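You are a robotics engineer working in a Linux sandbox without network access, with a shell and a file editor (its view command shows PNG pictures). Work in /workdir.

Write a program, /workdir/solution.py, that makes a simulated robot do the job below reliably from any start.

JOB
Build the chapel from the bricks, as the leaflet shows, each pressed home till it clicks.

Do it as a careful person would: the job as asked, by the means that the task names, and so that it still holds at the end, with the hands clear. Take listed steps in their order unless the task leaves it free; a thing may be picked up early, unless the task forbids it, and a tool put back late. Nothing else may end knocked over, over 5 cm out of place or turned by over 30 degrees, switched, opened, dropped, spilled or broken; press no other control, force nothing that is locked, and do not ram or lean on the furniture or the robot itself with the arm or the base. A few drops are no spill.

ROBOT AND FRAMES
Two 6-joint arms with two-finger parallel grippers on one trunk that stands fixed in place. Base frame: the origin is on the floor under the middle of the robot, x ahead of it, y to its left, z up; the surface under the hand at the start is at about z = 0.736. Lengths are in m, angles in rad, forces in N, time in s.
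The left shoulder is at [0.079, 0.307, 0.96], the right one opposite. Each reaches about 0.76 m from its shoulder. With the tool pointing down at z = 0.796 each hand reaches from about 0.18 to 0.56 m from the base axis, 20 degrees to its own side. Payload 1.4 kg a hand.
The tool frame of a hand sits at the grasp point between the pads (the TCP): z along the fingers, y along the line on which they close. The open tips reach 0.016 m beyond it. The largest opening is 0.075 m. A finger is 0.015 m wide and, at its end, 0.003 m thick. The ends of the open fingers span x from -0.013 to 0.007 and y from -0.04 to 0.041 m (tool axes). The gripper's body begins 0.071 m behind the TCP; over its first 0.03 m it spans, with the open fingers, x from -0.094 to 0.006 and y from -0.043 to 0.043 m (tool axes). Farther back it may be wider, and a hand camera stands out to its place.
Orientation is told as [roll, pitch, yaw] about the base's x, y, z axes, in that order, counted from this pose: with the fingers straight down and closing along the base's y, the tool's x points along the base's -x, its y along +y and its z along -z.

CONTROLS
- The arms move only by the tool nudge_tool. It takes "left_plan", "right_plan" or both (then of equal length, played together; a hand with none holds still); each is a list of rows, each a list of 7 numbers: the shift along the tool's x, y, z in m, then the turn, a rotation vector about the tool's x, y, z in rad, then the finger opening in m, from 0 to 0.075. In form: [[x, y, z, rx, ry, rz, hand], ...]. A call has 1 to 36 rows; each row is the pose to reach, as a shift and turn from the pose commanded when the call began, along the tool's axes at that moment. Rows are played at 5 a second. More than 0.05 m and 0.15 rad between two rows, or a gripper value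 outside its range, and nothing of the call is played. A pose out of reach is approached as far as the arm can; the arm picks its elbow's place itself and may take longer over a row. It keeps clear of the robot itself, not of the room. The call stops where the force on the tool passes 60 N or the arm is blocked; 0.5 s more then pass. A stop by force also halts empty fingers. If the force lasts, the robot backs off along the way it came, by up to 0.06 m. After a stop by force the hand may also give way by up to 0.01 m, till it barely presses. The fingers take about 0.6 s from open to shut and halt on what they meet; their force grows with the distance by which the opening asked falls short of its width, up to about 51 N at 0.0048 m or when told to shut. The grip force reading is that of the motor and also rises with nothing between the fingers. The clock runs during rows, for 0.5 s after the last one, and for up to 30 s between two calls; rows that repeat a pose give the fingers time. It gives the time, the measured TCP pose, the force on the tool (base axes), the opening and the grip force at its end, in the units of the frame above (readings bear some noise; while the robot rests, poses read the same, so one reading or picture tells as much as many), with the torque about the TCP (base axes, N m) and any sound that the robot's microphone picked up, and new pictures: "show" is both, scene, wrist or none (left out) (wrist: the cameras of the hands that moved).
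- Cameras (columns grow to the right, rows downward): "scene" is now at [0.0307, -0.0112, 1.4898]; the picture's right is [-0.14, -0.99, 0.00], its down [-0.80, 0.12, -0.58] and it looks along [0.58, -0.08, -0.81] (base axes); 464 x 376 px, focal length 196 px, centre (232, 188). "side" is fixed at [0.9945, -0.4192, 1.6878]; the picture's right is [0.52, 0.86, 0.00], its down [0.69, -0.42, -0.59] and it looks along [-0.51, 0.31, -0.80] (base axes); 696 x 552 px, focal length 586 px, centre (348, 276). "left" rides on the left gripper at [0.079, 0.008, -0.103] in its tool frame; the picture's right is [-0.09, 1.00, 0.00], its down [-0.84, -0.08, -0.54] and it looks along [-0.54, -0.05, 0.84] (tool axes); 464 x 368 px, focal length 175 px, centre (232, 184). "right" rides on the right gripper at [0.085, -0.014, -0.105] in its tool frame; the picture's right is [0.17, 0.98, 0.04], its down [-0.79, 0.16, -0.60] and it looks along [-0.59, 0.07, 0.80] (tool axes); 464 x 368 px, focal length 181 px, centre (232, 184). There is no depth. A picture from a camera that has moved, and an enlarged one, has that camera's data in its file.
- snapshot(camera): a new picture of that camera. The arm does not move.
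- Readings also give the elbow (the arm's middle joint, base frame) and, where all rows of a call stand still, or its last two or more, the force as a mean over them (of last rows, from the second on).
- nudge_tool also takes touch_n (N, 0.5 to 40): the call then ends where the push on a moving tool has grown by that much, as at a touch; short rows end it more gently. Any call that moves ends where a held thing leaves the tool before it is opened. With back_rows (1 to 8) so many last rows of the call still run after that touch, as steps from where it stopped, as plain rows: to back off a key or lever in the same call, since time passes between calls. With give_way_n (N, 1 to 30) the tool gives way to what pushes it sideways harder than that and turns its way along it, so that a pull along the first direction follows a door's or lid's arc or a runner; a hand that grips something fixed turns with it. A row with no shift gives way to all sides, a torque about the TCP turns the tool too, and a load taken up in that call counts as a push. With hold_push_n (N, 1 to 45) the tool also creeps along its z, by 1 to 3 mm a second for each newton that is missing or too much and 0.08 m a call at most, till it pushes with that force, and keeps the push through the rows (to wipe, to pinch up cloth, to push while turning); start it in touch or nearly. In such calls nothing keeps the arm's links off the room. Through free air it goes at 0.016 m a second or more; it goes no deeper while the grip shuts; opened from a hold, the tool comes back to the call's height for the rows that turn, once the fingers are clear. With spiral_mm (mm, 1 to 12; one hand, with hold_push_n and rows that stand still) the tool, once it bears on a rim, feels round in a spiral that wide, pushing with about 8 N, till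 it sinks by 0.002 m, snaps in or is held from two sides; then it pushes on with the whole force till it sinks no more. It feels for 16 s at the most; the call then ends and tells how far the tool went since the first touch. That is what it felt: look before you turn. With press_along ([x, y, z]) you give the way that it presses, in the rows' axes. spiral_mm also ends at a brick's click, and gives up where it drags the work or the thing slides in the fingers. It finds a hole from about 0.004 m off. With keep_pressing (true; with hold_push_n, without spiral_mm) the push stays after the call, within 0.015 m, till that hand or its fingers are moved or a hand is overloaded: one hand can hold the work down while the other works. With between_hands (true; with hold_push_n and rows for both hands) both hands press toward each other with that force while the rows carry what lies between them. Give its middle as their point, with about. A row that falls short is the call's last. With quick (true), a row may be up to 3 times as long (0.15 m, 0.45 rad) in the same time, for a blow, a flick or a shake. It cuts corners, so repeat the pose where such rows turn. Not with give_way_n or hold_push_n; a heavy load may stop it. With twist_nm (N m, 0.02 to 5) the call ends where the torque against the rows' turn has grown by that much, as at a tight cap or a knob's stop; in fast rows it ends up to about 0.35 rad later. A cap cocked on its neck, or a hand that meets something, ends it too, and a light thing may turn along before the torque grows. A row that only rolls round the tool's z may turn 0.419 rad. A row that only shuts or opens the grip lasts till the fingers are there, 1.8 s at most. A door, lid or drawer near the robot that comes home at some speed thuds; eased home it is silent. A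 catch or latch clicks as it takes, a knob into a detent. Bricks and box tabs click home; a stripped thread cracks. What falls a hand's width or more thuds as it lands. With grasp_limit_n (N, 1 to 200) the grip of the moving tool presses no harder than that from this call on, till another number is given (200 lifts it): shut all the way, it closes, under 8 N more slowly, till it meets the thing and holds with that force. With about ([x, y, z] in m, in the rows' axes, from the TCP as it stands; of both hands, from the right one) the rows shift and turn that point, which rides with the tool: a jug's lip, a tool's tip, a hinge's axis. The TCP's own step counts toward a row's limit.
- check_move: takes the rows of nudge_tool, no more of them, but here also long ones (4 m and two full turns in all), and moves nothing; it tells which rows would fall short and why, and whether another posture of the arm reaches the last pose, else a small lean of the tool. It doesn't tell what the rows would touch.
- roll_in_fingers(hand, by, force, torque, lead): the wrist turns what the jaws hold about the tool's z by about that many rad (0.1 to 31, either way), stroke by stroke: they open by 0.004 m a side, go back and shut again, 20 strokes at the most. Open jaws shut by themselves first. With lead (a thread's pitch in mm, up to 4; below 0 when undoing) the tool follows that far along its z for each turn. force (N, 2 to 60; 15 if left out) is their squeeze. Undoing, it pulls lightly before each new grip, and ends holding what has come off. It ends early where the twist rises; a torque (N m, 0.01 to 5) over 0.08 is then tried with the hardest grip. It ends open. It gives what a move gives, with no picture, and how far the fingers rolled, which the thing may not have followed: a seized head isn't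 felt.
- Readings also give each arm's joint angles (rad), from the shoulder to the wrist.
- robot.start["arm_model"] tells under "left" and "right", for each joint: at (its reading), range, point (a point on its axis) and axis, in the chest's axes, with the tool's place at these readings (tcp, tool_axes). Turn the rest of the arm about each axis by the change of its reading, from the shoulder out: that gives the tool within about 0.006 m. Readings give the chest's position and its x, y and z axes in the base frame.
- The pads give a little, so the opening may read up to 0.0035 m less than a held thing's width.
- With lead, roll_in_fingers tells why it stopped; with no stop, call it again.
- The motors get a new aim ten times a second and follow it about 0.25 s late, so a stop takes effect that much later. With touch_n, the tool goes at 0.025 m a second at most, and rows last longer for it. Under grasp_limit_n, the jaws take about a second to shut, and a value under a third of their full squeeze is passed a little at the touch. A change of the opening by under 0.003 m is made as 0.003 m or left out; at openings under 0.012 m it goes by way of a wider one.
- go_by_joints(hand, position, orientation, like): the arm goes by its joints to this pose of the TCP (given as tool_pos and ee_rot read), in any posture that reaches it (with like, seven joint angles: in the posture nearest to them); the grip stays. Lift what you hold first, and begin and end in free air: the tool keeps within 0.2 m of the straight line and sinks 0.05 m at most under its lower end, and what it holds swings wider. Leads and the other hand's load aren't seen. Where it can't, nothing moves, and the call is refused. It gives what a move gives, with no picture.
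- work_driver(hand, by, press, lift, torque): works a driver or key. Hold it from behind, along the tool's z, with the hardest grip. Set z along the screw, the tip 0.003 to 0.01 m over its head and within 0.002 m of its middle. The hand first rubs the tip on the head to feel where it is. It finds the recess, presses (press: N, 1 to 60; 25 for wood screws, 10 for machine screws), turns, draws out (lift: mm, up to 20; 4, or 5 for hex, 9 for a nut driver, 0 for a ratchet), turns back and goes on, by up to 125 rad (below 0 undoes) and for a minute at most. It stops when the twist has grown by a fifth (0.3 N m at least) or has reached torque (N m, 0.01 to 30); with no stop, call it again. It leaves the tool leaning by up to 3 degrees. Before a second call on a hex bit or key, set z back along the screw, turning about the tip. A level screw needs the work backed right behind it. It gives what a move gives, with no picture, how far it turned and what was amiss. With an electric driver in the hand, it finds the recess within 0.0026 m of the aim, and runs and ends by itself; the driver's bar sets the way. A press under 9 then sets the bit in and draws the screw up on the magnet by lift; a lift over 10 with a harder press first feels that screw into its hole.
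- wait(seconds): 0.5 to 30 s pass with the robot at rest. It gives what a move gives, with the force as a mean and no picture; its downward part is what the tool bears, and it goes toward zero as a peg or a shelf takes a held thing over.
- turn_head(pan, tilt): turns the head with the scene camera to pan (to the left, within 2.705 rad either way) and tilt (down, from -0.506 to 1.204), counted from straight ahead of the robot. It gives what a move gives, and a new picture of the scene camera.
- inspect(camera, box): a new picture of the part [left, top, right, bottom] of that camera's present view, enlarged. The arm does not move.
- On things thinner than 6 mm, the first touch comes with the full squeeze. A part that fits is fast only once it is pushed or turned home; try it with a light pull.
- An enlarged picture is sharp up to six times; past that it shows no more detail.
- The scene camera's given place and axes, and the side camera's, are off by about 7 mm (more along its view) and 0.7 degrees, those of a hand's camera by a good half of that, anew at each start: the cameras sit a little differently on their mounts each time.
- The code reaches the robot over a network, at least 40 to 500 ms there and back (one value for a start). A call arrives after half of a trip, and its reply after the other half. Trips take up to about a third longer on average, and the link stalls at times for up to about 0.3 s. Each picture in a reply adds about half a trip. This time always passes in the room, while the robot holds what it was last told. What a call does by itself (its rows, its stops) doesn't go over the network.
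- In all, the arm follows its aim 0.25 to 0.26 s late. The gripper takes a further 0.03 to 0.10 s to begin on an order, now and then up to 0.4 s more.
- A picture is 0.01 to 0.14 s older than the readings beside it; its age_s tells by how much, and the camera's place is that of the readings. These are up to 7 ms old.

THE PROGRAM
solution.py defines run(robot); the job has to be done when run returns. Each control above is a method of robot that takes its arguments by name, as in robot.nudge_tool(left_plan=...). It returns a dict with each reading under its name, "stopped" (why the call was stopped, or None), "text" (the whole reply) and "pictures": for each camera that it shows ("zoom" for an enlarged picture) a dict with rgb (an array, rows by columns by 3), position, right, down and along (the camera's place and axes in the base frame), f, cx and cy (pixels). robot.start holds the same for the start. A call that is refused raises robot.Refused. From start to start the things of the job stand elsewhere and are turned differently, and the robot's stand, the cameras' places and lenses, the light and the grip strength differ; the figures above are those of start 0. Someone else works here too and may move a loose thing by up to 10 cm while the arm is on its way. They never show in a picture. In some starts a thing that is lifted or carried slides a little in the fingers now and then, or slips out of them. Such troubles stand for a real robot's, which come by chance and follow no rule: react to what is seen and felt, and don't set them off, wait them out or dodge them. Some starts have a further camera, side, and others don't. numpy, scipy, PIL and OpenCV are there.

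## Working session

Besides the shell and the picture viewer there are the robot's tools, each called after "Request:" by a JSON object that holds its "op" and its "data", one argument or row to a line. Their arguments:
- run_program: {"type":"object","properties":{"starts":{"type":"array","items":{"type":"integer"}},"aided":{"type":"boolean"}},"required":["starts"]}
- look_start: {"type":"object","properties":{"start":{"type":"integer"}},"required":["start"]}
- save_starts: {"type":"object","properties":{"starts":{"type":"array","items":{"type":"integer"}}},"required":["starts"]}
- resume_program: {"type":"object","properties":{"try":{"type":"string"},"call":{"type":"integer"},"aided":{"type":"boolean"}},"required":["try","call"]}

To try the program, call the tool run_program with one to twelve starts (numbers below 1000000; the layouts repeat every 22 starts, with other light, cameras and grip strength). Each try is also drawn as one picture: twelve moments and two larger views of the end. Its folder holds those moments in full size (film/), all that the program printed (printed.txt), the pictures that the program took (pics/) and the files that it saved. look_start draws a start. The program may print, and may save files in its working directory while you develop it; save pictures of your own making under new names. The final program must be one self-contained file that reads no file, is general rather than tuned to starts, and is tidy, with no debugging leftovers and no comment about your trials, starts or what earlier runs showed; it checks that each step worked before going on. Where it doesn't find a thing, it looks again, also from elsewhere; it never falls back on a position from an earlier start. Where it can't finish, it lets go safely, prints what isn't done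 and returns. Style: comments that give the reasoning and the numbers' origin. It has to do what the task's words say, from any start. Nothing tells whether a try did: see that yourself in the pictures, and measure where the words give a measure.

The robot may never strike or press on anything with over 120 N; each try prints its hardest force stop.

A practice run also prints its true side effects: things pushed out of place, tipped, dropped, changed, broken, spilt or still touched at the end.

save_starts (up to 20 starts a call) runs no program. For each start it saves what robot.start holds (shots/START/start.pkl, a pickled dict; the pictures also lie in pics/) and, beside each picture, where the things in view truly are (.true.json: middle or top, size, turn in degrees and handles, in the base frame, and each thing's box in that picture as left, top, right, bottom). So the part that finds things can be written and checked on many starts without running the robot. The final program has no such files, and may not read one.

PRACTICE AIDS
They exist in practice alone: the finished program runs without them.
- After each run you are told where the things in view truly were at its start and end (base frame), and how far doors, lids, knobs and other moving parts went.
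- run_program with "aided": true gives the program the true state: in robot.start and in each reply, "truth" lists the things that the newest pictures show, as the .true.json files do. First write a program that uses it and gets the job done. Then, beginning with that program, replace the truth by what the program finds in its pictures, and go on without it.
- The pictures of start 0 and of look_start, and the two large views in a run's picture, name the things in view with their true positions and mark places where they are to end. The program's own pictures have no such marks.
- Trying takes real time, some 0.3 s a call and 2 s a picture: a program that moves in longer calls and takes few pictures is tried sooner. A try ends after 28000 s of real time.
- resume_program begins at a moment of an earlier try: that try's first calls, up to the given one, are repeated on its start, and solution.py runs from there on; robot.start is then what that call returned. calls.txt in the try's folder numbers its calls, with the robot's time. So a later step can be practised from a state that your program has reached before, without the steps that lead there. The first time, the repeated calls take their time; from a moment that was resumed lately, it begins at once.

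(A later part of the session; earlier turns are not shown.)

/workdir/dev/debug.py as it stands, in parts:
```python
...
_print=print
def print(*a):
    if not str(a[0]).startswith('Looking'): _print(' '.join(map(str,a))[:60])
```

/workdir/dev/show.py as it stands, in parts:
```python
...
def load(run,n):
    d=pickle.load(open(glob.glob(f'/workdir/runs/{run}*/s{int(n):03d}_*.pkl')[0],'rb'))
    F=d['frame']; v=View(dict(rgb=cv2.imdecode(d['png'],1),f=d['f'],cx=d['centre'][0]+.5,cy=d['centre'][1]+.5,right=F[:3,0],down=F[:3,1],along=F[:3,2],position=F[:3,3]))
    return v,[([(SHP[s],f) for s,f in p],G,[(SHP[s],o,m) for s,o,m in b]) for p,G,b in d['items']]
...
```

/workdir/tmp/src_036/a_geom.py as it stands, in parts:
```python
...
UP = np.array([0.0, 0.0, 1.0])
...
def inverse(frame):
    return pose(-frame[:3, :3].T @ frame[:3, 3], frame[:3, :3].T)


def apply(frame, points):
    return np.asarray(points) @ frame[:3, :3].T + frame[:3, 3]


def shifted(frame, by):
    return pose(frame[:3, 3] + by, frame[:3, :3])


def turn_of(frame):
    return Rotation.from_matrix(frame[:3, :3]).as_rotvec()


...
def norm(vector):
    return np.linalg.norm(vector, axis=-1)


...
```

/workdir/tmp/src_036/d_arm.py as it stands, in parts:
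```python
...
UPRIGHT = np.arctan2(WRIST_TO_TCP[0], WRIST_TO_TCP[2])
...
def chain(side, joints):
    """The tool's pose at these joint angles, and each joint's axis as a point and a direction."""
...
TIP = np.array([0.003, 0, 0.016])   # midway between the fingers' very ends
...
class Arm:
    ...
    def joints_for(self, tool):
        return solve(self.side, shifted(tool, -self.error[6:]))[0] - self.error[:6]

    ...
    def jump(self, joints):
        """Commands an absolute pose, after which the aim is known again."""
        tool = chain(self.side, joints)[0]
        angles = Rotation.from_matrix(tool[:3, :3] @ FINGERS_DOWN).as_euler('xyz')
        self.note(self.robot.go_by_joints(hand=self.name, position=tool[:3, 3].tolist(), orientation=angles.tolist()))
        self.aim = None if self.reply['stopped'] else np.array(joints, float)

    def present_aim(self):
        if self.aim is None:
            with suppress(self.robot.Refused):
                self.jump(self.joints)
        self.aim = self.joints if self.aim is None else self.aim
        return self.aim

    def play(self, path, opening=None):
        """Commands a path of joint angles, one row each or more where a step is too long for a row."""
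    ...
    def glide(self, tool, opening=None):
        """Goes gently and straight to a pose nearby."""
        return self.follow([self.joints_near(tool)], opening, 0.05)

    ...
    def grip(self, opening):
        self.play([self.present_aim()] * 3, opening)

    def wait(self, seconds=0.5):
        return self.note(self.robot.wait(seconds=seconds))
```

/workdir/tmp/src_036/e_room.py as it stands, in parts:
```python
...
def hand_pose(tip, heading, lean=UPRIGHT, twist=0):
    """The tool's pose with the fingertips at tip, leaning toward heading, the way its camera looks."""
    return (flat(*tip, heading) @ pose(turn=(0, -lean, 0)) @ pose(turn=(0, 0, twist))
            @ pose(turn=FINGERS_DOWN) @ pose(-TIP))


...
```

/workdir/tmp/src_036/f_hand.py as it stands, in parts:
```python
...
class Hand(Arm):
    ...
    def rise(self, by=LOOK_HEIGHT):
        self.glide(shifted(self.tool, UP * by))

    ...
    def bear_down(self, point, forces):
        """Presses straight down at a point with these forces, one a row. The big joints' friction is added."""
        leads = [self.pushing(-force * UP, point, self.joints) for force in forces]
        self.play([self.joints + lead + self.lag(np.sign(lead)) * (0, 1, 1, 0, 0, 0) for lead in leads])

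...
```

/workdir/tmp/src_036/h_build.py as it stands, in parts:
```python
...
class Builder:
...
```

```bash
cd /workdir && cat src/g_fit.py
```

```text
# ---------------------------------------------------------------- fitting a piece on its studs

class Fitting:
    """Sets the held piece on the studs of its place and presses it home.

    The studs only take a piece that is within half a millimetre, the arm lands it within about
    one, and a piece that is slid over the studs drags the light base plate along. So the piece
    is set down lightly, measured, lifted and set down anew, till it sinks onto the studs.
    """

    TRIES = 40
    TRY_FORCE = 8        # sinks a piece that has found its studs by a millimetre or more
    LIFT = 0.01          # between tries; the piece then stays below the top of a neighbour
    # The pictures show a piece 4.6 mm above its place on top of the studs, 3.2 mm on their lead-in, 0.3 mm when home.
    ON_TOPS, ENTERED, HOME = 0.0046, 0.0039, 0.0019
    # The measure is least sure along the line of sight, so later tries are spread out that way.
    SEARCH = np.array([0, 0, 0, 0, 0, 0, 0.6, -0.6, 0, 1.2, -1.2]) / 1000
    SPREAD = (0.005, 0.005, 0.002, 0.03, 0.03, 0.05)

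    def __init__(self, hand, slot):
        self.hand, self.room, self.slot, self.shape = hand, hand.room, slot, hand.piece.shape
        self.place = self.room.plate.frame @ slot
        self.parts = [(shape, inverse(slot) @ frame) for shape, frame in chapel_parts(self.room.built)]
        self.beside = [(shape, frame) for shape, frame in self.parts[1:] if abs(frame[2, 3]) < 0.001]
        # The side on which the piece will touch a neighbour, in the place's axes.
        self.toward = np.zeros(3)
        for way in ((1, 0, 0), (-1, 0, 0), (0, 1, 0), (0, -1, 0)):
            nudged = footprint(self.shape, pose(np.multiply(way, 0.002)))
            if any(overlap(nudged, footprint(*part)) > 1e-5 for part in self.beside):
                self.toward += way
        self.offset = None   # the piece's pose, as seen from its place
        self.slant = None    # the line of sight to the piece, per unit of descent
        self.quality = 0     # of the last fit of the chapel
        self.rests = []      # the heights measured while the piece rested on top of the studs
        self.slid = False    # whether it has moved in the fingers since then

    def measure(self, wide=False, pressed=False):
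        """Measures the piece and the chapel in one picture, so that the camera's errors cancel.

        Pressed, the links bend by more than the readings tell, but the piece stays where it was on the studs.
        """
        hand = self.hand
        view = hand.look((apply(hand.camera @ hand.held, self.shape.middle) + self.place[:3, 3]) / 2, 0.1 if wide else 0.047)
        guess = hand.held @ inverse(self.offset) if pressed else inverse(hand.camera) @ self.place
        if not wide:
            self.slid = hand.has_slid(view, [(shape, guess @ frame, 0.001) for shape, frame in self.beside])
        blinds = hand.blinds() + [(self.shape, hand.held, 0.001)]
        if wide:
            seen, quality = locate_on_studs(view, self.parts, guess, 0.014, self.SPREAD, blinds,
                                            turns=(-0.1, -0.05, 0, 0.05, 0.1), lifts=(-0.005, 0, 0.005))
        else:
            seen, quality = locate(view, self.parts, guess, 0.005, self.SPREAD, blinds=blinds, keep=2,
                                   lifts=(0, 0.003) if pressed else (0,))
            # A close picture may match one stud off; a wide one shows the plate's outline as well.
            if quality < self.quality - 0.08 or norm((inverse(guess) @ seen)[:2, 3]) > 0.005:
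                return self.measure(True, pressed)
        self.quality = quality
        self.note = f'q {hand.qh:.2f} {quality:.2f} moved {six(inverse(guess) @ seen)[[0, 1, 5]]}'  #D
        shot(view, 'fit', ([(self.shape, np.eye(4))], hand.held, hand.blinds()), (self.parts, seen, blinds))  #D
        if quality < 0.6:
            raise Mishap('the chapel is not where it was seen')
        self.place, self.offset = hand.camera @ seen, inverse(seen) @ hand.held
        self.slant = apply(hand.held, self.shape.middle) @ seen[:3, :3]
        self.slant /= -self.slant[2]
        self.room.plate.frame = levelled(self.place) @ inverse(self.slot)
        return seen

    def hover(self):
        """Brings the piece over its place, 5 mm off from a neighbour."""
        hand, expected = self.hand, levelled(self.place)
        hand.travel(hand.bringing(expected @ pose(UP * HOVER_HEIGHT - 0.005 * self.toward)))
        hand.see_held()
        self.rests, self.slid = [], False
        seen = self.measure(wide=True)
        log('  hover', six(self.offset), self.note, 'tilt', np.degrees(turn_of(self.place @ inverse(levelled(self.place))))[:2])  #D
        if norm(self.place[:3, 3] - expected[:3, 3]) > 0.02:
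            raise Mishap('the base plate has been moved')
        expected[2, 3] = TABLE + self.slot[2, 3]
        hand.learn(seen, expected, (0.008, 0.008, 0.002, 0.008, 0.008, 0.05))
        self.place = hand.camera @ seen

    def rates(self):
        """How the piece shifts and turns, in its place's axes, per joint."""
        hand = self.hand
        axes = chain(hand.side, hand.joints + hand.error[:6])[1]
        rates = jacobian(axes, (hand.camera @ hand.held)[:3, 3] - hand.error[6:])
        return np.vstack([self.place[:3, :3].T @ rates[:3], self.place[:3, :3].T @ rates[3:]])

    def correction(self, miss, joints):
        """The turns of these joints that best undo a miss, and what is left of it, in what the studs allow."""
        allowed = np.array([0.00025, 0.00025, 0.00025, 0.02, 0.02, 0.0004 / self.shape.radius])
        rates = self.rates() * joints / allowed[:, None]
        turns = np.linalg.lstsq(rates, -miss / allowed, rcond=None)[0]
        return turns, norm(rates @ turns + miss / allowed)

    def peck(self, landing, moving, height):
        """Lifts the piece and sets it down at the joint angles landing, coming toward the neighbour if there is one."""
        hand, toward = self.hand, self.place[:3, :3] @ self.toward
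        outward = flat(0, 0, 0, landing[0] + hand.error[0])[:3, 0]
        back = height * self.place[:3, 2] - 0.003 * outward * (outward @ toward)
        aims, run = hand.descent(landing, back, np.where(self.toward @ self.rates()[:3] < 0, -1, 1), moving)
        # Aiming 3 mm too deep keeps the lifting joints running, and the path straight, till the piece touches.
        drop = run * hand.LIFTING
        aims += [landing + drop * deeper / height + hand.lag(np.sign(drop)) for deeper in (0, 0.003)]
        aims += [aims[-1] + hand.pushing(-self.TRY_FORCE * UP, self.place[:3, 3], landing)] * 2
        self.room.clicks_due = max(self.room.clicks_due, 1)   # any click so far was another piece's
        hand.play(aims)
        hand.check()

    def at_height(self, height):
        """Where the line of sight to the piece passes this height above the place.

        A picture tells directions to 0.05 mm here, but distances only to about 1 mm.
        """
        return self.offset[:3, 3] + self.slant * (self.offset[2, 3] - height)

    def position(self):
        """Where the piece is. The error in distance is the same in each picture, and shows when it rests on the studs."""
        return self.at_height(self.offset[2, 3] + self.ON_TOPS - np.median(self.rests or self.ON_TOPS))

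    def position_if_entered(self):
        """The point of the line of sight that is most nearly over the place."""
        along = self.offset[:2, 3] @ self.slant[:2] / (self.slant[:2] @ self.slant[:2])
        return self.offset[:3, 3] - along * self.slant

    def may_have_entered(self):
        point = self.position_if_entered()
        return norm(point[:2]) < 0.0009 and -0.0015 < point[2] < self.ON_TOPS + 0.0005

    def has_entered(self):
        point = self.position()
        return self.may_have_entered() and point[2] < self.ENTERED and norm(point[:2]) < 0.0025

    def is_home(self):
        return self.has_entered() and (self.position()[2] + self.position_if_entered()[2]) / 2 < self.HOME

    def press(self):
        """Presses harder and harder till the piece is seen to be home and has clicked. True if the studs have it."""
        hand, pressed = self.hand, self.TRY_FORCE
        for force in (15, 24, 34, 44, PRESS_LIMIT):
            hand.bear_down(self.place[:3, 3], ((pressed + force) / 2, force, force))
            pressed, stopped = force, hand.aim is None
            self.measure(pressed=True)
            self.room.clicks_due = max(self.room.clicks_due, not self.is_home())
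            log('  press', force, six(self.offset, 2), self.position() * 1000, self.position_if_entered()[2] * 1000, self.note, hand.reply[hand.name + '_wrist_force'], self.room.clicks_due)  #D
            trace(kind='press', step=self.room.built, arm=hand.name, force=force, offset=self.offset, slant=self.slant, due=self.room.clicks_due, p=self.position(), e=self.position_if_entered())  #D
            if not self.room.clicks_due or stopped or force > 15 and not self.has_entered():
                break
            if norm((hand.held - hand.measured[0])[:3, 3]) > 0.002:   # the grip passes on no more than this
                break
        hand.ease_off(self.place[:3, 3], pressed)
        self.measure(pressed=True)
        log('  relaxed', six(self.offset, 2), self.position() * 1000, self.note)  #D
        if self.is_home() and not self.room.clicks_due:
            return True
        # A piece on top of the studs can look home if it lies toward the camera. Without a click, a light pull decides.
        return (self.has_entered() or self.slid) and self.comes_along()

    def comes_along(self):
        """Lifts the hand a little and looks if the chapel stays behind. If not, it is put back."""
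        hand, down, place = self.hand, self.hand.tool, self.place
        hand.rise(0.013)
        self.place = shifted(place, UP * 0.005)
        try:
            self.measure(wide=True)
            log('  lift test', six(inverse(place) @ self.place), self.note)  #D
            if self.place[2, 3] < place[2, 3] + 0.006 and tilt_of(self.place) < 0.03:
                return False
        except Mishap:
            if self.room.clicks_due:   # neither seen nor heard: the chapel has been moved away
                raise
        hand.glide(down)
        self.place = place
        return True

    def seat(self):
        """Ends with the piece in the fingers and on its studs, and home unless that takes more than the grip."""
        hand, trim, counts, miss = self.hand, np.zeros(6), np.zeros(6), None
        for attempt in range(self.TRIES):
            if not hand.reaches(hand.bringing(self.place @ pose(UP * self.LIFT))):
                raise Mishap('the chapel has shifted out of reach')
            if miss is None or self.slid:
                # Down past the neighbour, well clear of it, and off to the side, to see the piece on top of the studs.
                self.hover()
                aside = (inverse(self.place) @ hand.tool)[:3, 1].round()
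                aim = UP * self.ON_TOPS - 0.004 * self.toward + 0.003 * aside * (aside @ self.toward == 0)
                moving, miss = np.ones(6, bool), None
                self.peck(hand.joints_for(hand.bringing(self.place @ pose(aim))), moving, 0.027)
            else:
                aim = UP * self.ON_TOPS + self.SEARCH[attempt % len(self.SEARCH)] * self.slant * (1, 1, 0)
                for joints in ((1, 2, 3), (0, 1, 2, 3), (0, 1, 2, 3, 5), range(6)):   # the fewer move, the less it scatters
                    moving = np.isin(np.arange(6), joints)
                    turns, left = self.correction(miss - (*aim, 0, 0, 0), moving)
                    if left < 1:
                        break
                self.peck(hand.joints + turns + trim * moving, moving, self.LIFT)
            self.measure()
            resting = abs(self.position()[2] - self.ON_TOPS) < (0.001 if len(self.rests) > 2 else 0.0025)
            if resting and not self.may_have_entered() and self.at_height(self.ON_TOPS) @ self.toward < 0.0001:
                self.rests.append(self.offset[2, 3])
            trace(kind='peck', step=self.room.built, arm=hand.name, n=attempt, moving=moving, offset=self.offset, slant=self.slant, toward=self.toward, place=self.place, p=self.position(), e=self.position_if_entered(), due=self.room.clicks_due)  #D
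            log('  peck', attempt, ''.join(str(k + 1) for k in np.flatnonzero(moving)).ljust(6), six(self.offset, 2), self.position() * 1000, self.note, 'SLID' * int(self.slid))  #D
            if self.has_entered() or norm(self.position()[:2]) < 0.0007:
                if self.press():
                    return
                resting = False
            first, miss = miss is None, np.concatenate([self.position(), turn_of(self.offset)])
            if norm(miss[:3] - aim) > 0.012:   # it has caught on something
                miss = None
            elif resting and not first:
                # What the landings miss by, on average, is a fault of the lags and is trimmed away.
                counts += moving
                fault = np.clip(miss - (*aim, 0, 0, 0), -np.repeat([0.003, 0.03], 3), np.repeat([0.003, 0.03], 3))
                fault *= (1, 1, 0, moving[4], moving[4], moving[5])
                trim += np.maximum(1 / (counts + 1.5), 0.2) * self.correction(fault, moving)[0]
        raise Mishap(f'the {hand.piece.name} does not go onto its studs')

    def slide_back(self, site):
        """Each try drags the base plate a little. The hand that still holds the new piece slides it back to site."""
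        hand, plate = self.hand, self.room.plate
        tool = levelled(site @ inverse(plate.frame)) @ hand.tool
        tool[2, 3] = hand.tool[2, 3]
        strayed = norm(footprint(BASE, site) - footprint(BASE, plate.frame)).max()
        if 0.012 < strayed < 0.06 and hand.reaches(tool) and not self.room.in_the_way(site, 0.004):
            log('  slide back', strayed * 1000)  #D
            hand.follow([hand.joints_for(tool)], pace=0.02)
            self.place = hand.camera @ hand.held
            self.measure(pressed=True)

    def let_go(self):
        """Opens the fingers and lifts the hand, making sure that the chapel stays behind."""
        hand, free = self.hand, self.hand.grasp.width + 0.0013
        hand.piece, opening = None, hand.grasp.width + (0.002 if self.shape is TILE else 0.014)
        for attempt in range(3):
            hand.play([hand.joints] * 4, opening)
            # Beside the tile the fingers may jam between the studs. Hanging from them, the base plate
            # slips down a little each time they shut and open.
            if attempt or hand.width < free:
                hand.rise(0.005)
                for _ in range(6):
                    hand.grip(0)
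                    hand.grip(opening)
                    log('  opened', hand.width * 1000)  #D
                    if hand.width > free:
                        break
            if not self.comes_along():
                break
        hand.rise(0.03)
        if not self.has_stayed():
            raise Mishap(f'the {self.shape.name} is not seen on the chapel')

    def has_stayed(self):
        """Whether the chapel, seen from above after letting go, looks more like one with the new piece than without."""
        hand, built = self.hand, self.room.built
        view = hand.look(self.place[:3, 3], 0.07)
        seen, quality = locate(view, self.parts + [(self.shape, np.eye(4))], inverse(hand.camera) @ self.place, 0.007,
                               self.SPREAD, blinds=hand.blinds())
        without, with_it = (chapel_support(view, seen @ inverse(self.slot), count, hand.blinds()) for count in (built - 1, built))
        log('  stayed', quality, with_it - without); shot(view, 'stay', (self.parts + [(self.shape, np.eye(4))], seen, hand.blinds()))  #D
        return quality > 0.6 and with_it > without
```

```bash
cd /workdir && cat src/h_build.py
```

```text
# ---------------------------------------------------------------- the job

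PATIENCE = 100   # how many moves may go by without a new piece on the chapel; a setback counts as several
CLEAR_FIND = 0.83   # a wrong pose of a brick can match nearly this share of its edges


class Builder:
    def __init__(self, robot):
        self.robot, self.room = robot, Room()
        self.hands = self.room.arms = [Hand(robot, name, self.room) for name in SIDES]
        self.head_error = None   # how far the head camera's picture of the room has to be raised
        self.oriented = False    # whether both arms have been fitted to that picture
        self.site = None         # where the chapel is to be built
        self.settled = False     # whether the base plate has got there
        self.firm = 0            # how many of the built pieces need no more pressing
        self.misread = []        # places where a hand did not find what the head had seen
        self.searches = 0        # how often the hands have looked for pieces that the head misses
        self.searched = False    # whether they have done so in vain since the head's last look
        self.unseen = len(CHAPEL)   # the fewest pieces that have ever been missing

    def only(self, hand):
        """The hand, with the other one out of its way."""
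        for other in self.hands:
            if other is not hand:
                other.park()
        return hand

    def overview(self):
        """Eight enlarged pictures from the head, joined into one with a focal length of 1000 pixels."""
        whole = self.robot.turn_head(pan=0, tilt=0.95)['pictures']['scene']
        middle, scale = np.array([whole['cx'], whole['cy']] * 2), whole['f'] / 1000
        boxes = [middle + scale * np.array([u - 232, v - 188, u + 232, v + 188]) for v in (-55, 313) for u in (-684, -228, 228, 684)]
        return mosaic([self.robot.inspect(camera='scene', box=box.tolist())['pictures']['zoom'] for box in boxes])

    def find_chapel(self, picture):
        """Finds the base plate, and checks that the last few pieces are still on it."""
        room, view = self.room, View(picture)
        camera = shifted(view.frame, UP * (self.head_error or 0))
        frame = Overview(picture, camera, TABLE).base_plate(chapel_parts(room.built))
        if frame is None:
            raise Mishap('the base plate is not in sight')
        if self.head_error is None:
            self.head_error = TABLE - frame[2, 3]
        counts = range(max(room.built - 4, 0), room.built + 1)
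        log('audit', room.built, [round(chapel_support(view, inverse(camera) @ frame, count)) for count in counts])  #D
        room.built = max(counts, key=lambda count: chapel_support(view, inverse(camera) @ frame, count))
        self.firm = min(self.firm, room.built)
        # Till the first piece is on it, either long side may be the front; it is to face the robot.
        half_turn = np.pi * (room.built == 0 and frame[1, 0] > 0)
        room.plate.frame, room.plate.surveyed = flat(*frame[:2, 3], TABLE, yaw_of(frame) + half_turn), True

    def missing(self):
        """The sorts of the pieces that ought to lie on the table but are not known to."""
        room = self.room
        sorts = [step[:2] for step in CHAPEL[room.built:]] + list(SPARES)
        for piece in set(room.loose + [hand.piece for hand in self.hands]) - {None, room.plate}:
            sorts.remove(piece.sort)
        return sorts

    def survey(self):
        room, held, known = self.room, [hand.piece for hand in self.hands], []
        self.only(None)
        picture = self.overview()
        keep(dict(picture, head_error=self.head_error, built=room.built), 'survey')  #D
        if room.plate not in held:
            self.find_chapel(picture)
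            known = [(shape, room.plate.frame @ slot) for shape, slot in chapel_parts(room.built)]
        overview = Overview(picture, shifted(View(picture).frame, UP * self.head_error), TABLE)
        room.outline, room.leaflet = overview.outline, overview.leaflet(known)
        former, room.loose = [piece for piece in room.loose if piece not in held], []
        self.misread += [piece.frame[:2, 3] for piece in former if piece.lost and piece.surveyed]
        room.loose = named([seen for seen in overview.loose_pieces(known)
                            if all(norm(seen.frame[:2, 3] - place) > 0.006 for place in self.misread)], self.missing())
        # A piece that is hidden, or hard to make out from here, is taken to lie where it lay.
        for piece in former:
            alone = all(norm((piece.frame - other.frame)[:3, 3]) > 0.015 for other in room.loose)
            if alone and not piece.lost and piece.sort in self.missing() and not overview.is_bare(piece.shape, piece.frame):
                room.loose.append(piece)
        room.loose.sort(key=lambda piece: norm((piece.frame - room.plate.frame)[:3, 3]))
        room.unknown = overview.leftovers(known + [(piece.shape, piece.frame) for piece in room.loose])
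        self.searched = False
        log('survey', len(room.loose), 'missing', [(c, k.name) for k, c in self.missing()], 'fallen', [p.shape.name for p in room.loose if p.shape not in RESTS], 'plate', six(room.plate.frame), 'leftovers', np.round(room.unknown, 2).tolist())  #D

    def search(self, sorts):
        """Looks with the hands' cameras, from all round, wherever a piece that the head misses may be. None if in vain."""
        room, finds = self.room, []
        self.searches += 1
        top = max(slot[2, 3] + shape.top for shape, slot in chapel_parts(room.built))
        places = [room.plate.frame[:3, 3] + UP * top / 2] + room.unknown[:3]
        for point in places:
            for swing, hand in product(np.add((0, 1.3, -0.8), 0.4 * np.sin(self.searches - 1)), self.hands):
                for quality, piece in self.only(hand).search(point, -swing * hand.side, sorts):
                    if quality > CLEAR_FIND:
                        return piece
                    finds.append((quality, piece))
                    # A doubtful find at the picture's edge gets a look of its own.
                    if len(places) < 6 and norm(np.subtract(places, piece.frame[:3, 3])[:, :2]).min() > 0.06:
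                        places.append(piece.frame[:3, 3])
        return max(finds, key=lambda find: find[0])[1] if finds else None

    def recover(self, sorts):
        room, piece = self.room, self.search(sorts)
        self.searched = piece is None
        if piece and off_plate(room.plate.frame, piece.frame[None, :3, 3]) < 0.03:
            for hand in self.hands:   # the same camera has to tell where both are
                if not hand.is_parked():
                    with suppress(Mishap):
                        hand.sight(room.plate, 0.01)
        if piece and room.is_in_place(piece):   # it has dropped onto its own studs, and only needs pressing
            room.built, room.clicks_due = room.built + 1, 1
        elif piece:
            room.loose.insert(0, piece)

    def get_bearings(self):
        """Fits both arms to the head's picture of the table. That counts only if the base plate lay still meanwhile."""
        before = self.room.plate.frame
        for hand in self.hands:
            hand.forget()
            self.only(hand).get_bearings()
        self.survey()
        self.oriented = norm(before[:2, 3] - self.room.plate.frame[:2, 3]) < 0.005

    def carry(self, piece, hand, grasp, frame):
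        if self.only(hand).take(piece, grasp):
            hand.set_down(frame)
            return True
        return False

    def move_plate(self):
        room, plan = self.room, self.room.plate_carry(self.site)
        if plan is None:
            raise Impasse('the base plate cannot be taken')
        if self.carry(room.plate, *plan):
            self.survey()
            self.settled = room.suits(room.plate.frame)

    def fetch(self, pieces, site, clearing=True):
        """One move that makes any of these pieces handier, if need be by clearing away another; False if there is none."""
        room = self.room
        for piece in pieces:
            plan = room.detour(piece, site)
            if plan:
                self.carry(piece, *plan)
                return True
        for piece in pieces:
            plan = None if any(room.holds(piece, piece.frame, room.boxes([piece]))) else room.rake(piece)
            if plan:
                self.only(plan[0]).rake(piece, *plan[1:])
                return True
        return clearing and any(self.fetch(room.crowding(piece), site, False) for piece in pieces)

    def add_piece(self, piece):
        room = self.room
        ways = room.direct(piece.frame, CHAPEL[room.built], room.plate.frame, room.boxes([piece]))
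        _, hand, grasp, slot = min(ways, key=lambda way: way[0])
        if self.only(hand).take(piece, grasp):
            self.fit(hand, piece, slot)

    def fit(self, hand, piece, slot):
        room, fitting = self.room, Fitting(hand, slot)
        room.clicks_due += 1
        try:
            fitting.seat()
            if not room.clicks_due and not piece.shape.narrow:
                fitting.slide_back(self.site)
        except Mishap:
            log('  trouble', __import__('sys').exc_info()[1])  #D
            # A piece that the studs have taken must not be carried off: the chapel would come along.
            if not (hand.piece and fitting.offset is not None and fitting.offset[2, 3] < 0.02 and fitting.comes_along()):
                room.clicks_due = 0
                raise
        room.loose.remove(piece)
        room.built += 1
        fitting.let_go()

    def make_firm(self):
        """Presses on the newest piece once more if a click is still due, or if no later piece will press on it."""
        room, (shape, colour, slot) = self.room, CHAPEL[self.room.built - 1]
        if room.clicks_due or room.built == len(CHAPEL) or shape in (TILE, SLOPE):
            piece = Piece(shape, colour, room.plate.frame @ slot)
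            ways = [(hand, grasp) for hand, grasp in product(self.hands, grasps_of(shape)) if can_build(hand, piece.frame, grasp)]
            if ways:
                hand, grasp = min(ways, key=lambda way: (way[0].is_parked(), abs(way[0].joints_for(piece.frame @ way[1].hand)[5])))
                self.only(hand).press_on_top(piece, grasp)
        log('BUILT', room.built, colour, shape.name, 't', max(hand.reply['t'] for hand in self.hands), 'due', room.clicks_due)  #D
        self.firm, room.clicks_due = room.built, 0

    def next_move(self):
        room = self.room
        missing = [sort for sort in self.missing() if sort not in SPARES]
        if missing and not self.searched:
            return self.recover(list(dict.fromkeys(missing)))
        if len(missing) > self.unseen:   # it may lie just where the next piece is to go
            raise Impasse('a piece has gone missing')
        self.unseen = len(missing)
        if self.site is None:
            self.site = room.choose_site()
            if self.site is None:
                raise Impasse('there is no room to build within reach')
            self.settled = self.site is room.plate.frame
            log('site', six(self.site), self.settled)  #D
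        site, queue = room.plate.frame if self.settled else self.site, room.queue()
        blocking = [piece for piece in queue if piece and (piece.perched or not self.settled and piece in room.in_the_way(site))]
        if self.fetch(blocking, site):
            return None
        if not self.settled:
            if room.in_the_way(site, 0.004):
                raise Impasse('there is no room for the base plate')
            return self.move_plate()
        if self.firm < room.built:
            return self.make_firm()
        # Pieces that lie awkwardly are fetched first, while the chapel is still low and no obstacle.
        awkward = [piece for piece in queue if piece and not room.is_handy(piece, site)]
        if self.fetch(awkward, site):
            return None
        if queue[0] is None:
            raise Impasse(f'no {CHAPEL[room.built].colour} {CHAPEL[room.built].shape.name} is in sight')
        if queue[0] in awkward:
            self.settled = False
            raise Impasse(f'the {queue[0].name} is out of reach')
        return self.add_piece(queue[0])

    def lift_hands(self):
        for hand in self.hands:
            if not hand.is_parked():
                hand.rise()

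    def look_again(self):
        """Lifts the hands clear, surveys the table and puts down what they hold."""
        self.lift_hands()
        self.survey()
        self.settled = self.settled and self.room.suits(self.room.plate.frame)
        if not self.settled:
            self.site = None
        elif norm(self.site[:3, 3] - self.room.plate.frame[:3, 3]) > 0.03:
            self.site = self.room.plate.frame
        for hand in self.hands:
            if hand.piece:
                frame = self.room.spot_for(hand)
                if frame is None:
                    raise Impasse(f'there is no room to set down the {hand.piece.name}')
                self.only(hand).set_down(frame, just_surveyed=True)
                self.survey()

    def forgive(self):
        self.misread = []
        for hand in self.hands:
            hand.failed = []

    def build(self):
        """Works till the head sees the whole chapel, or till it has long got no further."""
        for hand in self.hands:
            hand.jump(hand.joints_for(hand.home))
        record, patience, unsure = 0, PATIENCE, True
        while patience > 0:
            try:
                if unsure or self.firm == len(CHAPEL):
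                    self.look_again()
                    unsure = False
                if self.firm == len(CHAPEL):
                    return True
                if self.oriented:
                    self.next_move()
                else:
                    self.get_bearings()
                patience -= 1
            except (Mishap, self.robot.Refused) as trouble:
                print(f'Looking again: {trouble}')
                log('MISHAP', trouble); dump(self)  #D
                patience, unsure = patience - 5, True
                if isinstance(trouble, Impasse):
                    patience -= 10
                    self.forgive()
            if self.room.built > record:
                record, patience = self.room.built, PATIENCE
                self.forgive()
        return False

    def give_up(self):
        """Sets down what the hands hold and takes them away."""
        for hand in self.hands:
            with suppress(Mishap, self.robot.Refused):
                if hand.piece:
                    hand.let_down()
            with suppress(Mishap, self.robot.Refused):
                hand.park()
        print('Not done:', ', '.join(f'{colour} {shape.name}' for shape, colour, _ in CHAPEL[self.room.built:])
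              or 'the last look at the chapel')


def run(robot):
    builder = Builder(robot)
    if builder.build():
        print('The chapel is built.')
    else:
        builder.give_up()
```

```bash
cd /workdir && cat dev/call.py dev/seg.sh dev/debug.py; python3 dev/call.py 036_start66 315 316 317 318 319 320; sh dev/seg.sh 036_start66 308 322 . 260
```

```text
import sys,glob,json,pickle,numpy as np
run='/workdir/runs/'+sys.argv[1]
calls=[l.split() for l in open(run+'/calls.txt') if 'inspect' in l]
zs=sorted(glob.glob(run+'/pics/*_zoom.json'),key=lambda f:int(f.split('/')[-1].split('_')[0]))
J=[json.load(open(z)) for z in zs]; P=np.array([[*j['position'],j['f']/1e3] for j in J]); print(len(calls),len(zs))
for n in sys.argv[2:]:
    d=pickle.load(open(glob.glob(f'{run}/s{int(n):03d}_*.pkl')[0],'rb')); e=np.linalg.norm(P-[*d['frame'][:3,3],d['f']/1e3],axis=1); print(n,calls[e.argmin()],e.min())
awk -v a=$2 -v b=$3 '{n=substr($1,2,3)+0} n>=a&&n<=b' /workdir/runs/$1/trace.txt | grep "${4:-peck\|press\|heard\|top\|BUILT\|relax\|lift\|slide\|MISH\|TEXT}" | sed 's/  */ /g;s/\[ /[/g;s/ q .*moved \[[^]]*\]//;s/\(\.[0-9]\)[0-9]/\1/g' | cut -c1-${5:-110}; echo
import pickle as _pk, time as _tm, os as _os
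np.set_printoptions(precision=2, suppress=True, linewidth=200, floatmode='maxprec')
_N=[0]; _T0=_tm.time()
def six(F,d=1): return np.r_[F[:3,3]*1000,np.degrees(turn_of(F))].round(d)
def log(*a):
    with open('trace.txt','a') as f: f.write(f'[{_N[0]:03d}] '+' '.join(f'{x:.2f}' if isinstance(x,(float,np.floating)) else str(x) for x in a)+'\n')
def trace(**k):
    with open('trace.pkl','ab') as f: _pk.dump(k,f)
def keep(pic,tag):
    _N[0]+=1; _pk.dump(pic,open(f'k{_N[0]:03d}_{tag}.pkl','wb'))
def shot(view,tag,*items,bad=True):
    _N[0]+=1
    _pk.dump(dict(f=view.f,centre=view.centre,frame=view.frame,png=cv2.imencode('.png',view.rgb,[cv2.IMWRITE_PNG_COMPRESSION,3])[1],items=[([(s.name,f) for s,f in p],F,[(getattr(s,'name',None) or (1 if s is FINGERS[1] else -1),o,m) for s,o,m in b]) for p,F,b in items]),open(f's{_N[0]:03d}_{tag}.pkl','wb'))
class _Tap:
    def __init__(s,r): s._r=r; s.start=r.start; s.Refused=r.Refused
    def __getattr__(s,n):
        f=getattr(s._r,n)
        def g(**k):
            try: r=f(**k)
            except s.Refused as e: log('REFUSED',n,e); raise
            x=' | '.join(l for l in r['text'].split('\n') if l and not l.startswith(('t:','left_','right_','chest','head ','right joints','left joints','heard','stops so far')))
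            if x and n not in('inspect','turn_head','snapshot'): log('    TEXT',n,x[:400])
            if r.get('truth'): _Tap.truth=r['truth']
            return r
        return g
_run=run
def run(robot):
    try: _run(_Tap(robot))
    except Exception:
        import traceback; log('CRASH',traceback.format_exc()); raise
    finally: log('END real',_tm.time()-_T0,'cpu',_tm.process_time())
def dump(b):
    r=b.room; P=lambda p: p and (p.shape.name,p.colour,p.frame)
    _pk.dump(dict(plate=r.plate and r.plate.frame,outline=r.outline,leaflet=r.leaflet,found=[P(p) for p in r.loose],built=r.built,site=b.site,
        hands=[dict(joints=h.joints,error=h.error,mount=h.mount,width=h.width,held=h.held,grasp=h.grasp and tuple(h.grasp),piece=P(h.piece)) for h in b.hands]),open(f'd{_N[0]:03d}.pkl','wb'))
_print=print
def print(*a):
    if not str(a[0]).startswith('Looking'): _print(' '.join(map(str,a))[:60])
432 432
315 ['849', '1444.7', 's', 'inspect'] 0.0
316 ['851', '1446.7', 's', 'inspect'] 0.0
317 ['853', '1448.6', 's', 'inspect'] 0.0
318 ['856', '1452.4', 's', 'inspect'] 0.0
319 ['858', '1459.5', 's', 'inspect'] 0.0
[308] hover [1.7 -8.7 34.5 -0.2 0. -1. ] tilt [-0.4 0.1 ]
[309] peck 0 123456 [-3.1 0.4 4.6 -0.0 -0.4 -0.2] [-3.1 0.4 4.6] 
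[310] peck 1 1234 [-1.1 -1.5 5.1 -0.3 -0.3 -0.4] [-0.5 -1.6 4.6 ] 
[311] peck 2 1234 [-1.8 -0.4 4.8 -0.0 -0.5 -0.5] [-1.2 -0.4 4.2] 
[312] peck 3 234 [-0.7 0.0 4.8 -0.0 -0.8 -0.5 ] [-0.1 0.0 4.2] 
[313] press 15 [-0.4 0.0 4.2 0.1 -1.2 -0.5 ] [0.2 -0.0 3.7 ] 3.9 [0.8, -0.9, 20.2] 1
[314] press 24 [-0.3 -0.0 4.2 0.3 -1.3 -0.5] [0.2 -0.0 3.6] 3.8 [0.5, -1.3, 27.7] 1
[315] press 34 [-0.3 0.0 4.3 0.2 -1.3 -0.4] [0.2 -0.0 3.7] 4.0 [-0.1, -0.3, 35.4] 1
[316] press 44 [-0.4 -0. 4.2 0.2 -1.4 -0.4] [0.2 -0.0 3.7] 3.9 [0.0, 0.8, 45.7] 1
[317] press 52 [-0.4 0.0 4.3 0.3 -1.4 -0.4] [0.2 -0.0 3.8] 4.0 [0.8, 0.3, 55.5] 1
[318] trouble the chapel is not where it was seen
[318] crept 0.8
[319] MISHAP the chapel is not where it was seen
[319] TEXT nudge_tool left hand out of reach, approached as far as the arm can: row 1 (row 1: the arm can't take that pose from this posture; short by 0.06 m and 0.02 rad)
[319] MISHAP the left arm stopped short: None
[320] audit 17 [1147, 1170, 1215, 1232, 1405]
[320] survey 2 missing [] fallen [] plate [329.4 -79. 740. 0. 0. -74.4] leftovers []
[320] set down yellow 1x2 brick [520. 340.]
[320] sight yellow 1x2 brick 0.9 [1.9 -0.6 -0.2 1. 0. 1.5]
[322] audit 17 [1147, 1174, 1216, 1234, 1410]
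[322] survey 3 missing [] fallen [] plate [329.4 -79. 740. 0. 0. -74.5] leftovers []
[322] take left yellow 1x2 brick [520.7 337.1] lean 14.8 t 1500.9
[322] sight yellow 1x2 brick 0.9 [0.1 1.7 -2.8 1.1 -0. -0.2]
Traceback (most recent call last):
  File "/workdir/dev/call.py", line 7, in <module>
    d=pickle.load(open(glob.glob(f'{run}/s{int(n):03d}_*.pkl')[0],'rb')); e=np.linalg.norm(P-[*d['frame'][:3,3],d['f']/1e3],axis=1); print(n,calls[e.argmin()],e.min())
                       ~~~~~~~~~~~~~~~~~~~~~~~~~~~~~~~~~~~~~~~^^^
IndexError: list index out of range
```

```bash
cd /workdir && sed -n 848,864p runs/036_start66/calls.txt | cut -c1-400; python3 - <<'E'
import glob,json,os
run='runs/036_start66'
print([f for f in os.listdir(run) if not f.endswith('.pkl')])
zs=sorted(glob.glob(run+'/pics/*_zoom.json'),key=lambda f:int(f.split('/')[-1].split('_')[0]))
calls=[l.split() for l in open(run+'/calls.txt') if 'inspect' in l]
for c,z in zip(calls,zs):
    if 846<=int(c[0])<=862:
        j=json.load(open(z)); print(c,z.split('/')[-1],{k:j[k] for k in j if k in('position','along','right','age_s')})
E
grep -n "^\[31[78]\]" runs/036_start66/trace.txt | cut -c1-300
```

```text
848 1444.5 s nudge_tool
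849 1444.7 s inspect
850 1446.4 s nudge_tool
851 1446.7 s inspect
852 1448.4 s nudge_tool
853 1448.6 s inspect
854 1451.6 s nudge_tool
855 1451.8 s inspect
856 1452.4 s inspect
857 1459.2 s nudge_tool
858 1459.5 s inspect
859 1463.3 s nudge_tool
860 1464.5 s nudge_tool
861 1465.5 s go_by_joints
862 1467.9 s nudge_tool
863 1471.5 s nudge_tool
864 1474.6 s nudge_tool
['film', 'calls.txt', 'solution.py', 'trace.txt', 'printed.txt', 'pics', 'film.png']
['847', '1442.8', 's', 'inspect'] 901_zoom.json {'position': [0.3146, 0.0296, 1.0059], 'right': [0.9842, 0.1754, -0.0207], 'along': [0.1345, -0.8207, -0.5552], 'age_s': 0.123}
['849', '1444.7', 's', 'inspect'] 903_zoom.json {'position': [0.315, 0.0298, 1.0019], 'right': [0.9841, 0.1755, -0.0274], 'along': [0.1295, -0.8145, -0.5656], 'age_s': 0.102}
['851', '1446.7', 's', 'inspect'] 905_zoom.json {'position': [0.3147, 0.0294, 1.0002], 'right': [0.9844, 0.1739, -0.0285], 'along': [0.1271, -0.8124, -0.5692], 'age_s': 0.129}
['853', '1448.6', 's', 'inspect'] 907_zoom.json {'position': [0.3148, 0.029, 0.9987], 'right': [0.9843, 0.1738, -0.0295], 'along': [0.126, -0.811, -0.5713], 'age_s': 0.122}
['855', '1451.8', 's', 'inspect'] 909_zoom.json {'position': [0.3058, 0.0453, 1.1203], 'right': [0.9535, 0.2244, 0.2012], 'along': [0.2504, -0.9613, -0.1143], 'age_s': 0.114}
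['856', '1452.4', 's', 'inspect'] 910_zoom.json {'position': [0.3058, 0.0453, 1.1203], 'right': [0.9535, 0.2244, 0.2012], 'along': [0.2504, -0.9613, -0.1143], 'age_s': 0.13}
['858', '1459.5', 's', 'inspect'] 912_zoom.json {'position': [0.2571, 0.1148, 1.2188], 'right': [0.8593, 0.3537, 0.3693], 'along': [0.2129, -0.9041, 0.3705], 'age_s': 0.115}
460:[317]   press 52 [-0.43  0.01  4.36  0.3  -1.43 -0.45] [ 0.22 -0.03  3.81] 4.00 q 0.87 0.91 moved [ 0. -0. -0.] [0.8, 0.3, 55.5] 1
461:[318]   trouble the chapel is not where it was seen
462:[318]     crept 0.82
```

```bash
cd /workdir && cat dev/make.py && cat > dev/exp8.py <<'E'
def run(robot):
    def show(tag, r):
        _print(tag, r['t'], r['left_tool_pos'], r['left_ee_rot'], r['left_wrist_force'], r.get('stopped'), '|', ' | '.join(l for l in r['text'].split('\n') if l and not l.startswith(('t:','left_','right_','chest','head ')))[:300])
    show('start', robot.start)
    r = robot.inspect(camera='left', box=[100, 100, 300, 260])
    _print('inspect', r.keys(), r['text'][:300])
    show('wait', robot.wait(seconds=0.5))
    show('zero', robot.nudge_tool(left_plan=[[0, 0, 0, 0, 0, 0, 0]] * 2))
    show('wait', robot.wait(seconds=0.5))
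E
python3 dev/make.py dev/exp8.py; grep -h "press 52\|top 52" runs/03[3-6]*/trace.txt | wc -l; ls runs | tail -8
```

```text
import glob,sys
src=''.join(open(f).read() for f in sorted(glob.glob('/workdir/src/*.py')))
if sys.argv[1:]==['final']:
    src=''.join(l for l in src.splitlines(True) if not l.rstrip().endswith('#D'))
else:
    src+='\n\n'+open('/workdir/dev/debug.py').read()+''.join(open(f).read() for f in sys.argv[1:])
compile(src,'solution.py','exec'); open('/workdir/solution.py','w').write(src); print(len(src.splitlines()),'lines')
2622 lines
33
035_start53
035_start57
036_start66
036_start67
036_start69
036_start70
036_start72
036_start73
```

Request:
{"op": "resume_program", "data": {
  "try": "036_start66",
  "call": 852
}}

```text
start 66: the program ran to its end; ended at 1453 s after 4 calls; force stops 0; side effects: chapel is still touched; picture: runs/037_start66/film.png
truly, at the start (base frame, m): green base plate middle [0.572, -0.075, 0.741], turned -28.0 degrees; beige two-by-two building tile middle [0.429, -0.218, 0.739], turned 3.0 degrees; brown two-by-two brick middle [0.44, 0.075, 0.747], turned 77.0 degrees; grey two-by-three brick middle [0.382, 0.309, 0.747], turned -48.0 degrees; grey two-by-three brick middle [0.258, -0.33, 0.747], turned -103.0 degrees; blue two-by-three brick middle [0.399, -0.082, 0.747], turned 89.0 degrees; brown two-by-two brick middle [0.671, -0.446, 0.747], turned -164.0 degrees; purple two-by-three brick middle [0.572, 0.095, 0.747], turned 56.0 degrees; white two-by-four brick middle [0.467, -0.425, 0.747], turned -125.0 degrees; white two-by-four brick middle [0.573, -0.545, 0.747], turned -68.0 degrees; red two-by-three sloped brick middle [0.343, 0.111, 0.747], turned 89.0 degrees; white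 two-by-two brick middle [0.593, -0.362, 0.747], turned 6.0 degrees; red two-by-three sloped brick middle [0.272, 0.031, 0.747], turned -46.0 degrees; light blue two-by-two brick middle [0.54, -0.157, 0.747], turned 18.0 degrees; red two-by-two building plate middle [0.538, -0.262, 0.741], turned -134.0 degrees; yellow one-by-two brick middle [0.368, 0.041, 0.747], turned -133.0 degrees
truly, at the end (base frame, m): green base plate middle [0.332, -0.084, 0.741], turned -75.0 degrees; beige two-by-two building tile middle [0.317, -0.088, 0.745], turned 105.0 degrees; brown two-by-two brick middle [0.347, -0.08, 0.754], turned 15.0 degrees; grey two-by-three brick middle [0.358, -0.118, 0.754], turned -75.0 degrees; grey two-by-three brick middle [0.337, -0.041, 0.754], turned -75.0 degrees; blue two-by-three brick middle [0.337, -0.041, 0.773], turned 105.0 degrees; brown two-by-two brick middle [0.347, -0.08, 0.773], turned -75.0 degrees; purple two-by-three brick middle [0.358, -0.118, 0.773], turned 105.0 degrees; white two-by-four brick middle [0.339, -0.049, 0.792], turned -75.0 degrees; white two-by-four brick middle [0.356, -0.111, 0.792], turned 105.0 degrees; red two-by-three sloped brick middle [0.358, -0.118, 0.811], turned -75.0 degrees; white two-by-two brick middle [0.348, -0.08, 0.811], turned 105.0 degrees; red two-by-three sloped brick middle [0.337, -0.041, 0.811], turned 105.0 degrees; light blue two-by-two brick middle [0.348, -0.08, 0.831], turned 15.0 degrees; red two-by-two building plate middle [0.348, -0.08, 0.843], turned -165.0 degrees; yellow one-by-two brick middle [0.34, -0.082, 0.856], turned 105.0 degrees
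start 1448.4 [0.3309, -0.0811, 0.9179] [-0.063, -0.288, -1.304] [-0.4, -0.2, 55.5] None | left joints allow a turn about the tool's z of: [1.745, -2.443] | stops so far: 1
inspect dict_keys(['stopped', 'text', '2.30 times; it has an f, cx and cy of its own', 'pictures']) 2.30 times; it has an f, cx and cy of its own
wait 1450.5 [0.3336, -0.0839, 0.9348] [-0.047, -0.33, -1.304] [-1.0, 0.8, 4.4] None | stops so far: 1
zero 1451.7 [0.3336, -0.0839, 0.9348] [-0.047, -0.33, -1.304] [-0.9, 1.7, 4.7] None | left joints allow a turn about the tool's z of: [1.745, -2.443] | stops so far: 1
wait 1453.0 [0.3336, -0.0839, 0.9348] [-0.047, -0.33, -1.304] [-1.0, 1.0, 3.8] None | stops so far: 1
```

```bash
cd /workdir && cat > dev/exp8.py <<'E'
def run(robot):
    def show(tag, r):
        _print(tag, r['t'], r['left_tool_pos'], r['left_ee_rot'], r['left_wrist_force'], r.get('stopped'), '|', ' | '.join(l for l in r['text'].split('\n') if l and not l.startswith(('t:','left_','right_','chest','head ','left joints')))[:300])
    show('start', robot.start)
    r = robot.inspect(camera='left', box=[100, 100, 300, 260])
    _print('inspect', r['stopped'], r['pictures']['zoom']['position'])
    show('zero', robot.nudge_tool(left_plan=[[0, 0, 0, 0, 0, 0, 0]] * 2))
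    show('zero', robot.nudge_tool(left_plan=[[0, 0, 0, 0, 0, 0, 0]] * 2))
E
python3 dev/make.py dev/exp8.py; grep -n "TEXT\|REFUSED" runs/036_start66/trace.txt | cut -c1-250 | head -20; grep -h "press 52\|top 52" runs/03[3-6]*/trace.txt | grep -o "\[[-0-9.]*, [-0-9.]*, [-0-9.]*\]" | tr '\n' ' '
```

```text
2621 lines
217:[143]     TEXT nudge_tool stopped in row 3 (left hand): the arm was blocked; the commanded pose is now the measured one
464:[319]     TEXT nudge_tool left hand out of reach, approached as far as the arm can: row 1 (row 1: the arm can't take that pose from this posture; short by 0.016 m and 0.052 rad)
497:[342]     TEXT nudge_tool stopped in row 3 (left hand): the arm was blocked; the commanded pose is now the measured one
[0.4, 0.1, 49.2] [1.5, -0.5, 50.1] [-0.8, 1.4, 50.2] [-1.1, 0.2, 7.1] [1.0, 0.4, 50.6] [2.0, 0.9, 49.2] [0.9, -0.1, 48.6] [-2.5, -2.5, 50.2] [0.6, 0.9, 52.0] [-2.3, 2.7, 2.9] [-2.0, -2.3, 53.1] [0.8, 0.3, 55.5] [0.6, 0.2, 54.5] [-0.3, 0.6, 6.0] [-0.4, 1.0, 50.9] [-2.7, 2.9, 52.4] [-1.5, 3.5, 52.2] [-2.1, 0.8, 53.3] [0.9, 0.5, 50.5] [1.6, 0.2, 50.2] [-1.5, -0.4, 48.9] [1.3, 0.7, 52.7] [-2.8, 1.6, 50.0] [-2.4, 3.2, 52.2] [-1.3, -2.4, 51.2] [-1.2, -0.3, 50.5] [-1.4, -0.9, 49.3] [-1.7, 2.1, 48.9] [-2.0, 2.6, 50.7] [-0.7, -1.6, 52.8] [-2.2, 3.7, 50.7] [-1.9, 1.7, 49.2] [-0.5, -1.9, 52.0] 
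```

Request:
{"op": "resume_program", "data": {
  "try": "036_start66",
  "call": 852
}}

```text
start 66: the program ran to its end; ended at 1452 s after 3 calls; force stops 0; side effects: chapel is still touched; picture: runs/038_start66/film.png
truly, at the start (base frame, m): green base plate middle [0.572, -0.075, 0.741], turned -28.0 degrees; beige two-by-two building tile middle [0.429, -0.218, 0.739], turned 3.0 degrees; brown two-by-two brick middle [0.44, 0.075, 0.747], turned 77.0 degrees; grey two-by-three brick middle [0.382, 0.309, 0.747], turned -48.0 degrees; grey two-by-three brick middle [0.258, -0.33, 0.747], turned -103.0 degrees; blue two-by-three brick middle [0.399, -0.082, 0.747], turned 89.0 degrees; brown two-by-two brick middle [0.671, -0.446, 0.747], turned -164.0 degrees; purple two-by-three brick middle [0.572, 0.095, 0.747], turned 56.0 degrees; white two-by-four brick middle [0.467, -0.425, 0.747], turned -125.0 degrees; white two-by-four brick middle [0.573, -0.545, 0.747], turned -68.0 degrees; red two-by-three sloped brick middle [0.343, 0.111, 0.747], turned 89.0 degrees; white two-by-two brick middle [0.593, -0.362, 0.747], turned 6.0 degrees; red two-by-three sloped brick middle [0.272, 0.031, 0.747], turned -46.0 degrees; light blue two-by-two brick middle [0.54, -0.157, 0.747], turned 18.0 degrees; red two-by-two building plate middle [0.538, -0.262, 0.741], turned -134.0 degrees; yellow one-by-two brick middle [0.368, 0.041, 0.747], turned -133.0 degrees
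truly, at the end (base frame, m): green base plate middle [0.332, -0.084, 0.741], turned -75.0 degrees; beige two-by-two building tile middle [0.317, -0.088, 0.745], turned 105.0 degrees; brown two-by-two brick middle [0.347, -0.08, 0.754], turned 15.0 degrees; grey two-by-three brick middle [0.358, -0.118, 0.754], turned -75.0 degrees; grey two-by-three brick middle [0.337, -0.041, 0.754], turned -75.0 degrees; blue two-by-three brick middle [0.337, -0.041, 0.773], turned 105.0 degrees; brown two-by-two brick middle [0.347, -0.08, 0.773], turned -75.0 degrees; purple two-by-three brick middle [0.358, -0.118, 0.773], turned 105.0 degrees; white two-by-four brick middle [0.339, -0.049, 0.792], turned -75.0 degrees; white two-by-four brick middle [0.356, -0.111, 0.792], turned 105.0 degrees; red two-by-three sloped brick middle [0.358, -0.118, 0.811], turned -75.0 degrees; white two-by-two brick middle [0.348, -0.08, 0.811], turned 105.0 degrees; red two-by-three sloped brick middle [0.337, -0.041, 0.811], turned 105.0 degrees; light blue two-by-two brick middle [0.348, -0.08, 0.831], turned 15.0 degrees; red two-by-two building plate middle [0.348, -0.08, 0.843], turned -165.0 degrees; yellow one-by-two brick middle [0.34, -0.082, 0.856], turned 105.0 degrees
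start 1448.4 [0.3309, -0.0811, 0.9179] [-0.063, -0.288, -1.304] [-0.4, -0.2, 55.5] None | stops so far: 1
inspect None [0.31 0.03 1.  ]
zero 1450.4 [0.3336, -0.0839, 0.9348] [-0.047, -0.33, -1.304] [-1.0, 0.8, 4.4] None | stops so far: 1
zero 1451.6 [0.3336, -0.0839, 0.9348] [-0.047, -0.33, -1.304] [-0.9, 1.7, 4.7] None | stops so far: 1
```

```bash
cd /workdir && grep -n "PRESS_LIMIT" src/*.py | cut -c1-200; grep -n "def hand_pose" -A6 src/*.py; cat > dev/exp8.py <<'E'
def run(robot):
    b = Builder(robot)
    L, R = b.hands
    L.opening = 0
    def ramp(h, point, forces):
        for force in forces:
            h.bear_down(point, (force - 2, force, force))
            r = h.reply
            if h.aim is None:
                _print('  ', force, 'STOP', r['stopped']); break
            d = inverse(chain(h.side, h.joints)[0]) @ chain(h.side, h.aim)[0]
            f1 = r[h.name + '_wrist_force'][2]; lead = h.aim - h.joints
            h.play([h.aim])
            f2 = h.reply[h.name + '_wrist_force'][2]
            if f2 < f1 - 10 or h.aim is None or force == forces[-1]:
                _print('  prev', prev); _print('  ', force, 'd', round(norm(d[:3, 3]), 3), round(norm(turn_of(d)), 3), lead, f1, f2, h.reply['stopped']); break
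            prev = (force, round(norm(d[:3, 3]), 3), round(norm(turn_of(d)), 3), lead, f1, f2)
        else: pass
        _print('  last ok', prev)
        h.aim = None
        h.present_aim()
    L.wait(); L.aim = None
    _print('left on chapel')
    ramp(L, apply(L.tool, TIP), list(range(10, 40, 10)) + list(range(40, 58, 1)))
    for radius, lean in ((0.28, UPRIGHT), (0.38, UPRIGHT), (0.46, UPRIGHT), (0.42, 0)):
        tool = hand_pose((0.06 + radius * np.cos(-.2), -0.3 + radius * np.sin(-.2), 0.76), -.2, lean)
        R.jump(R.joints_for(shifted(tool, UP * 0.08))); R.grip(0)
        R.glide(shifted(tool, -UP * 0.025))
        _print('right', radius, lean, R.reply['right_wrist_force'])
        ramp(R, apply(R.tool, TIP), list(range(6, 30, 4)) + list(range(30, 59, 1)))
        R.rise(0.06)
E
python3 dev/make.py dev/exp8.py
```

```text
src/e_room.py:95:PRESS_LIMIT = 52       # a push fit takes up to 38 N and the friction eats up to 15 N; calls stop at 60 N
src/e_room.py:199:    pressing = joints + arm.pushing(-UP * PRESS_LIMIT, place[:3, 3], joints)
src/f_hand.py:254:        for force in (8, 20, 32, 43, PRESS_LIMIT):
src/g_fit.py:142:        for force in (15, 24, 34, 44, PRESS_LIMIT):
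src/e_room.py:102:def hand_pose(tip, heading, lean=UPRIGHT, twist=0):
src/e_room.py-103-    """The tool's pose with the fingertips at tip, leaning toward heading, the way its camera looks."""
src/e_room.py-104-    return (flat(*tip, heading) @ pose(turn=(0, -lean, 0)) @ pose(turn=(0, 0, twist))
src/e_room.py-105-            @ pose(turn=FINGERS_DOWN) @ pose(-TIP))
src/e_room.py-106-
src/e_room.py-107-
src/e_room.py-108-def tip_overhang(lean):
2644 lines
```

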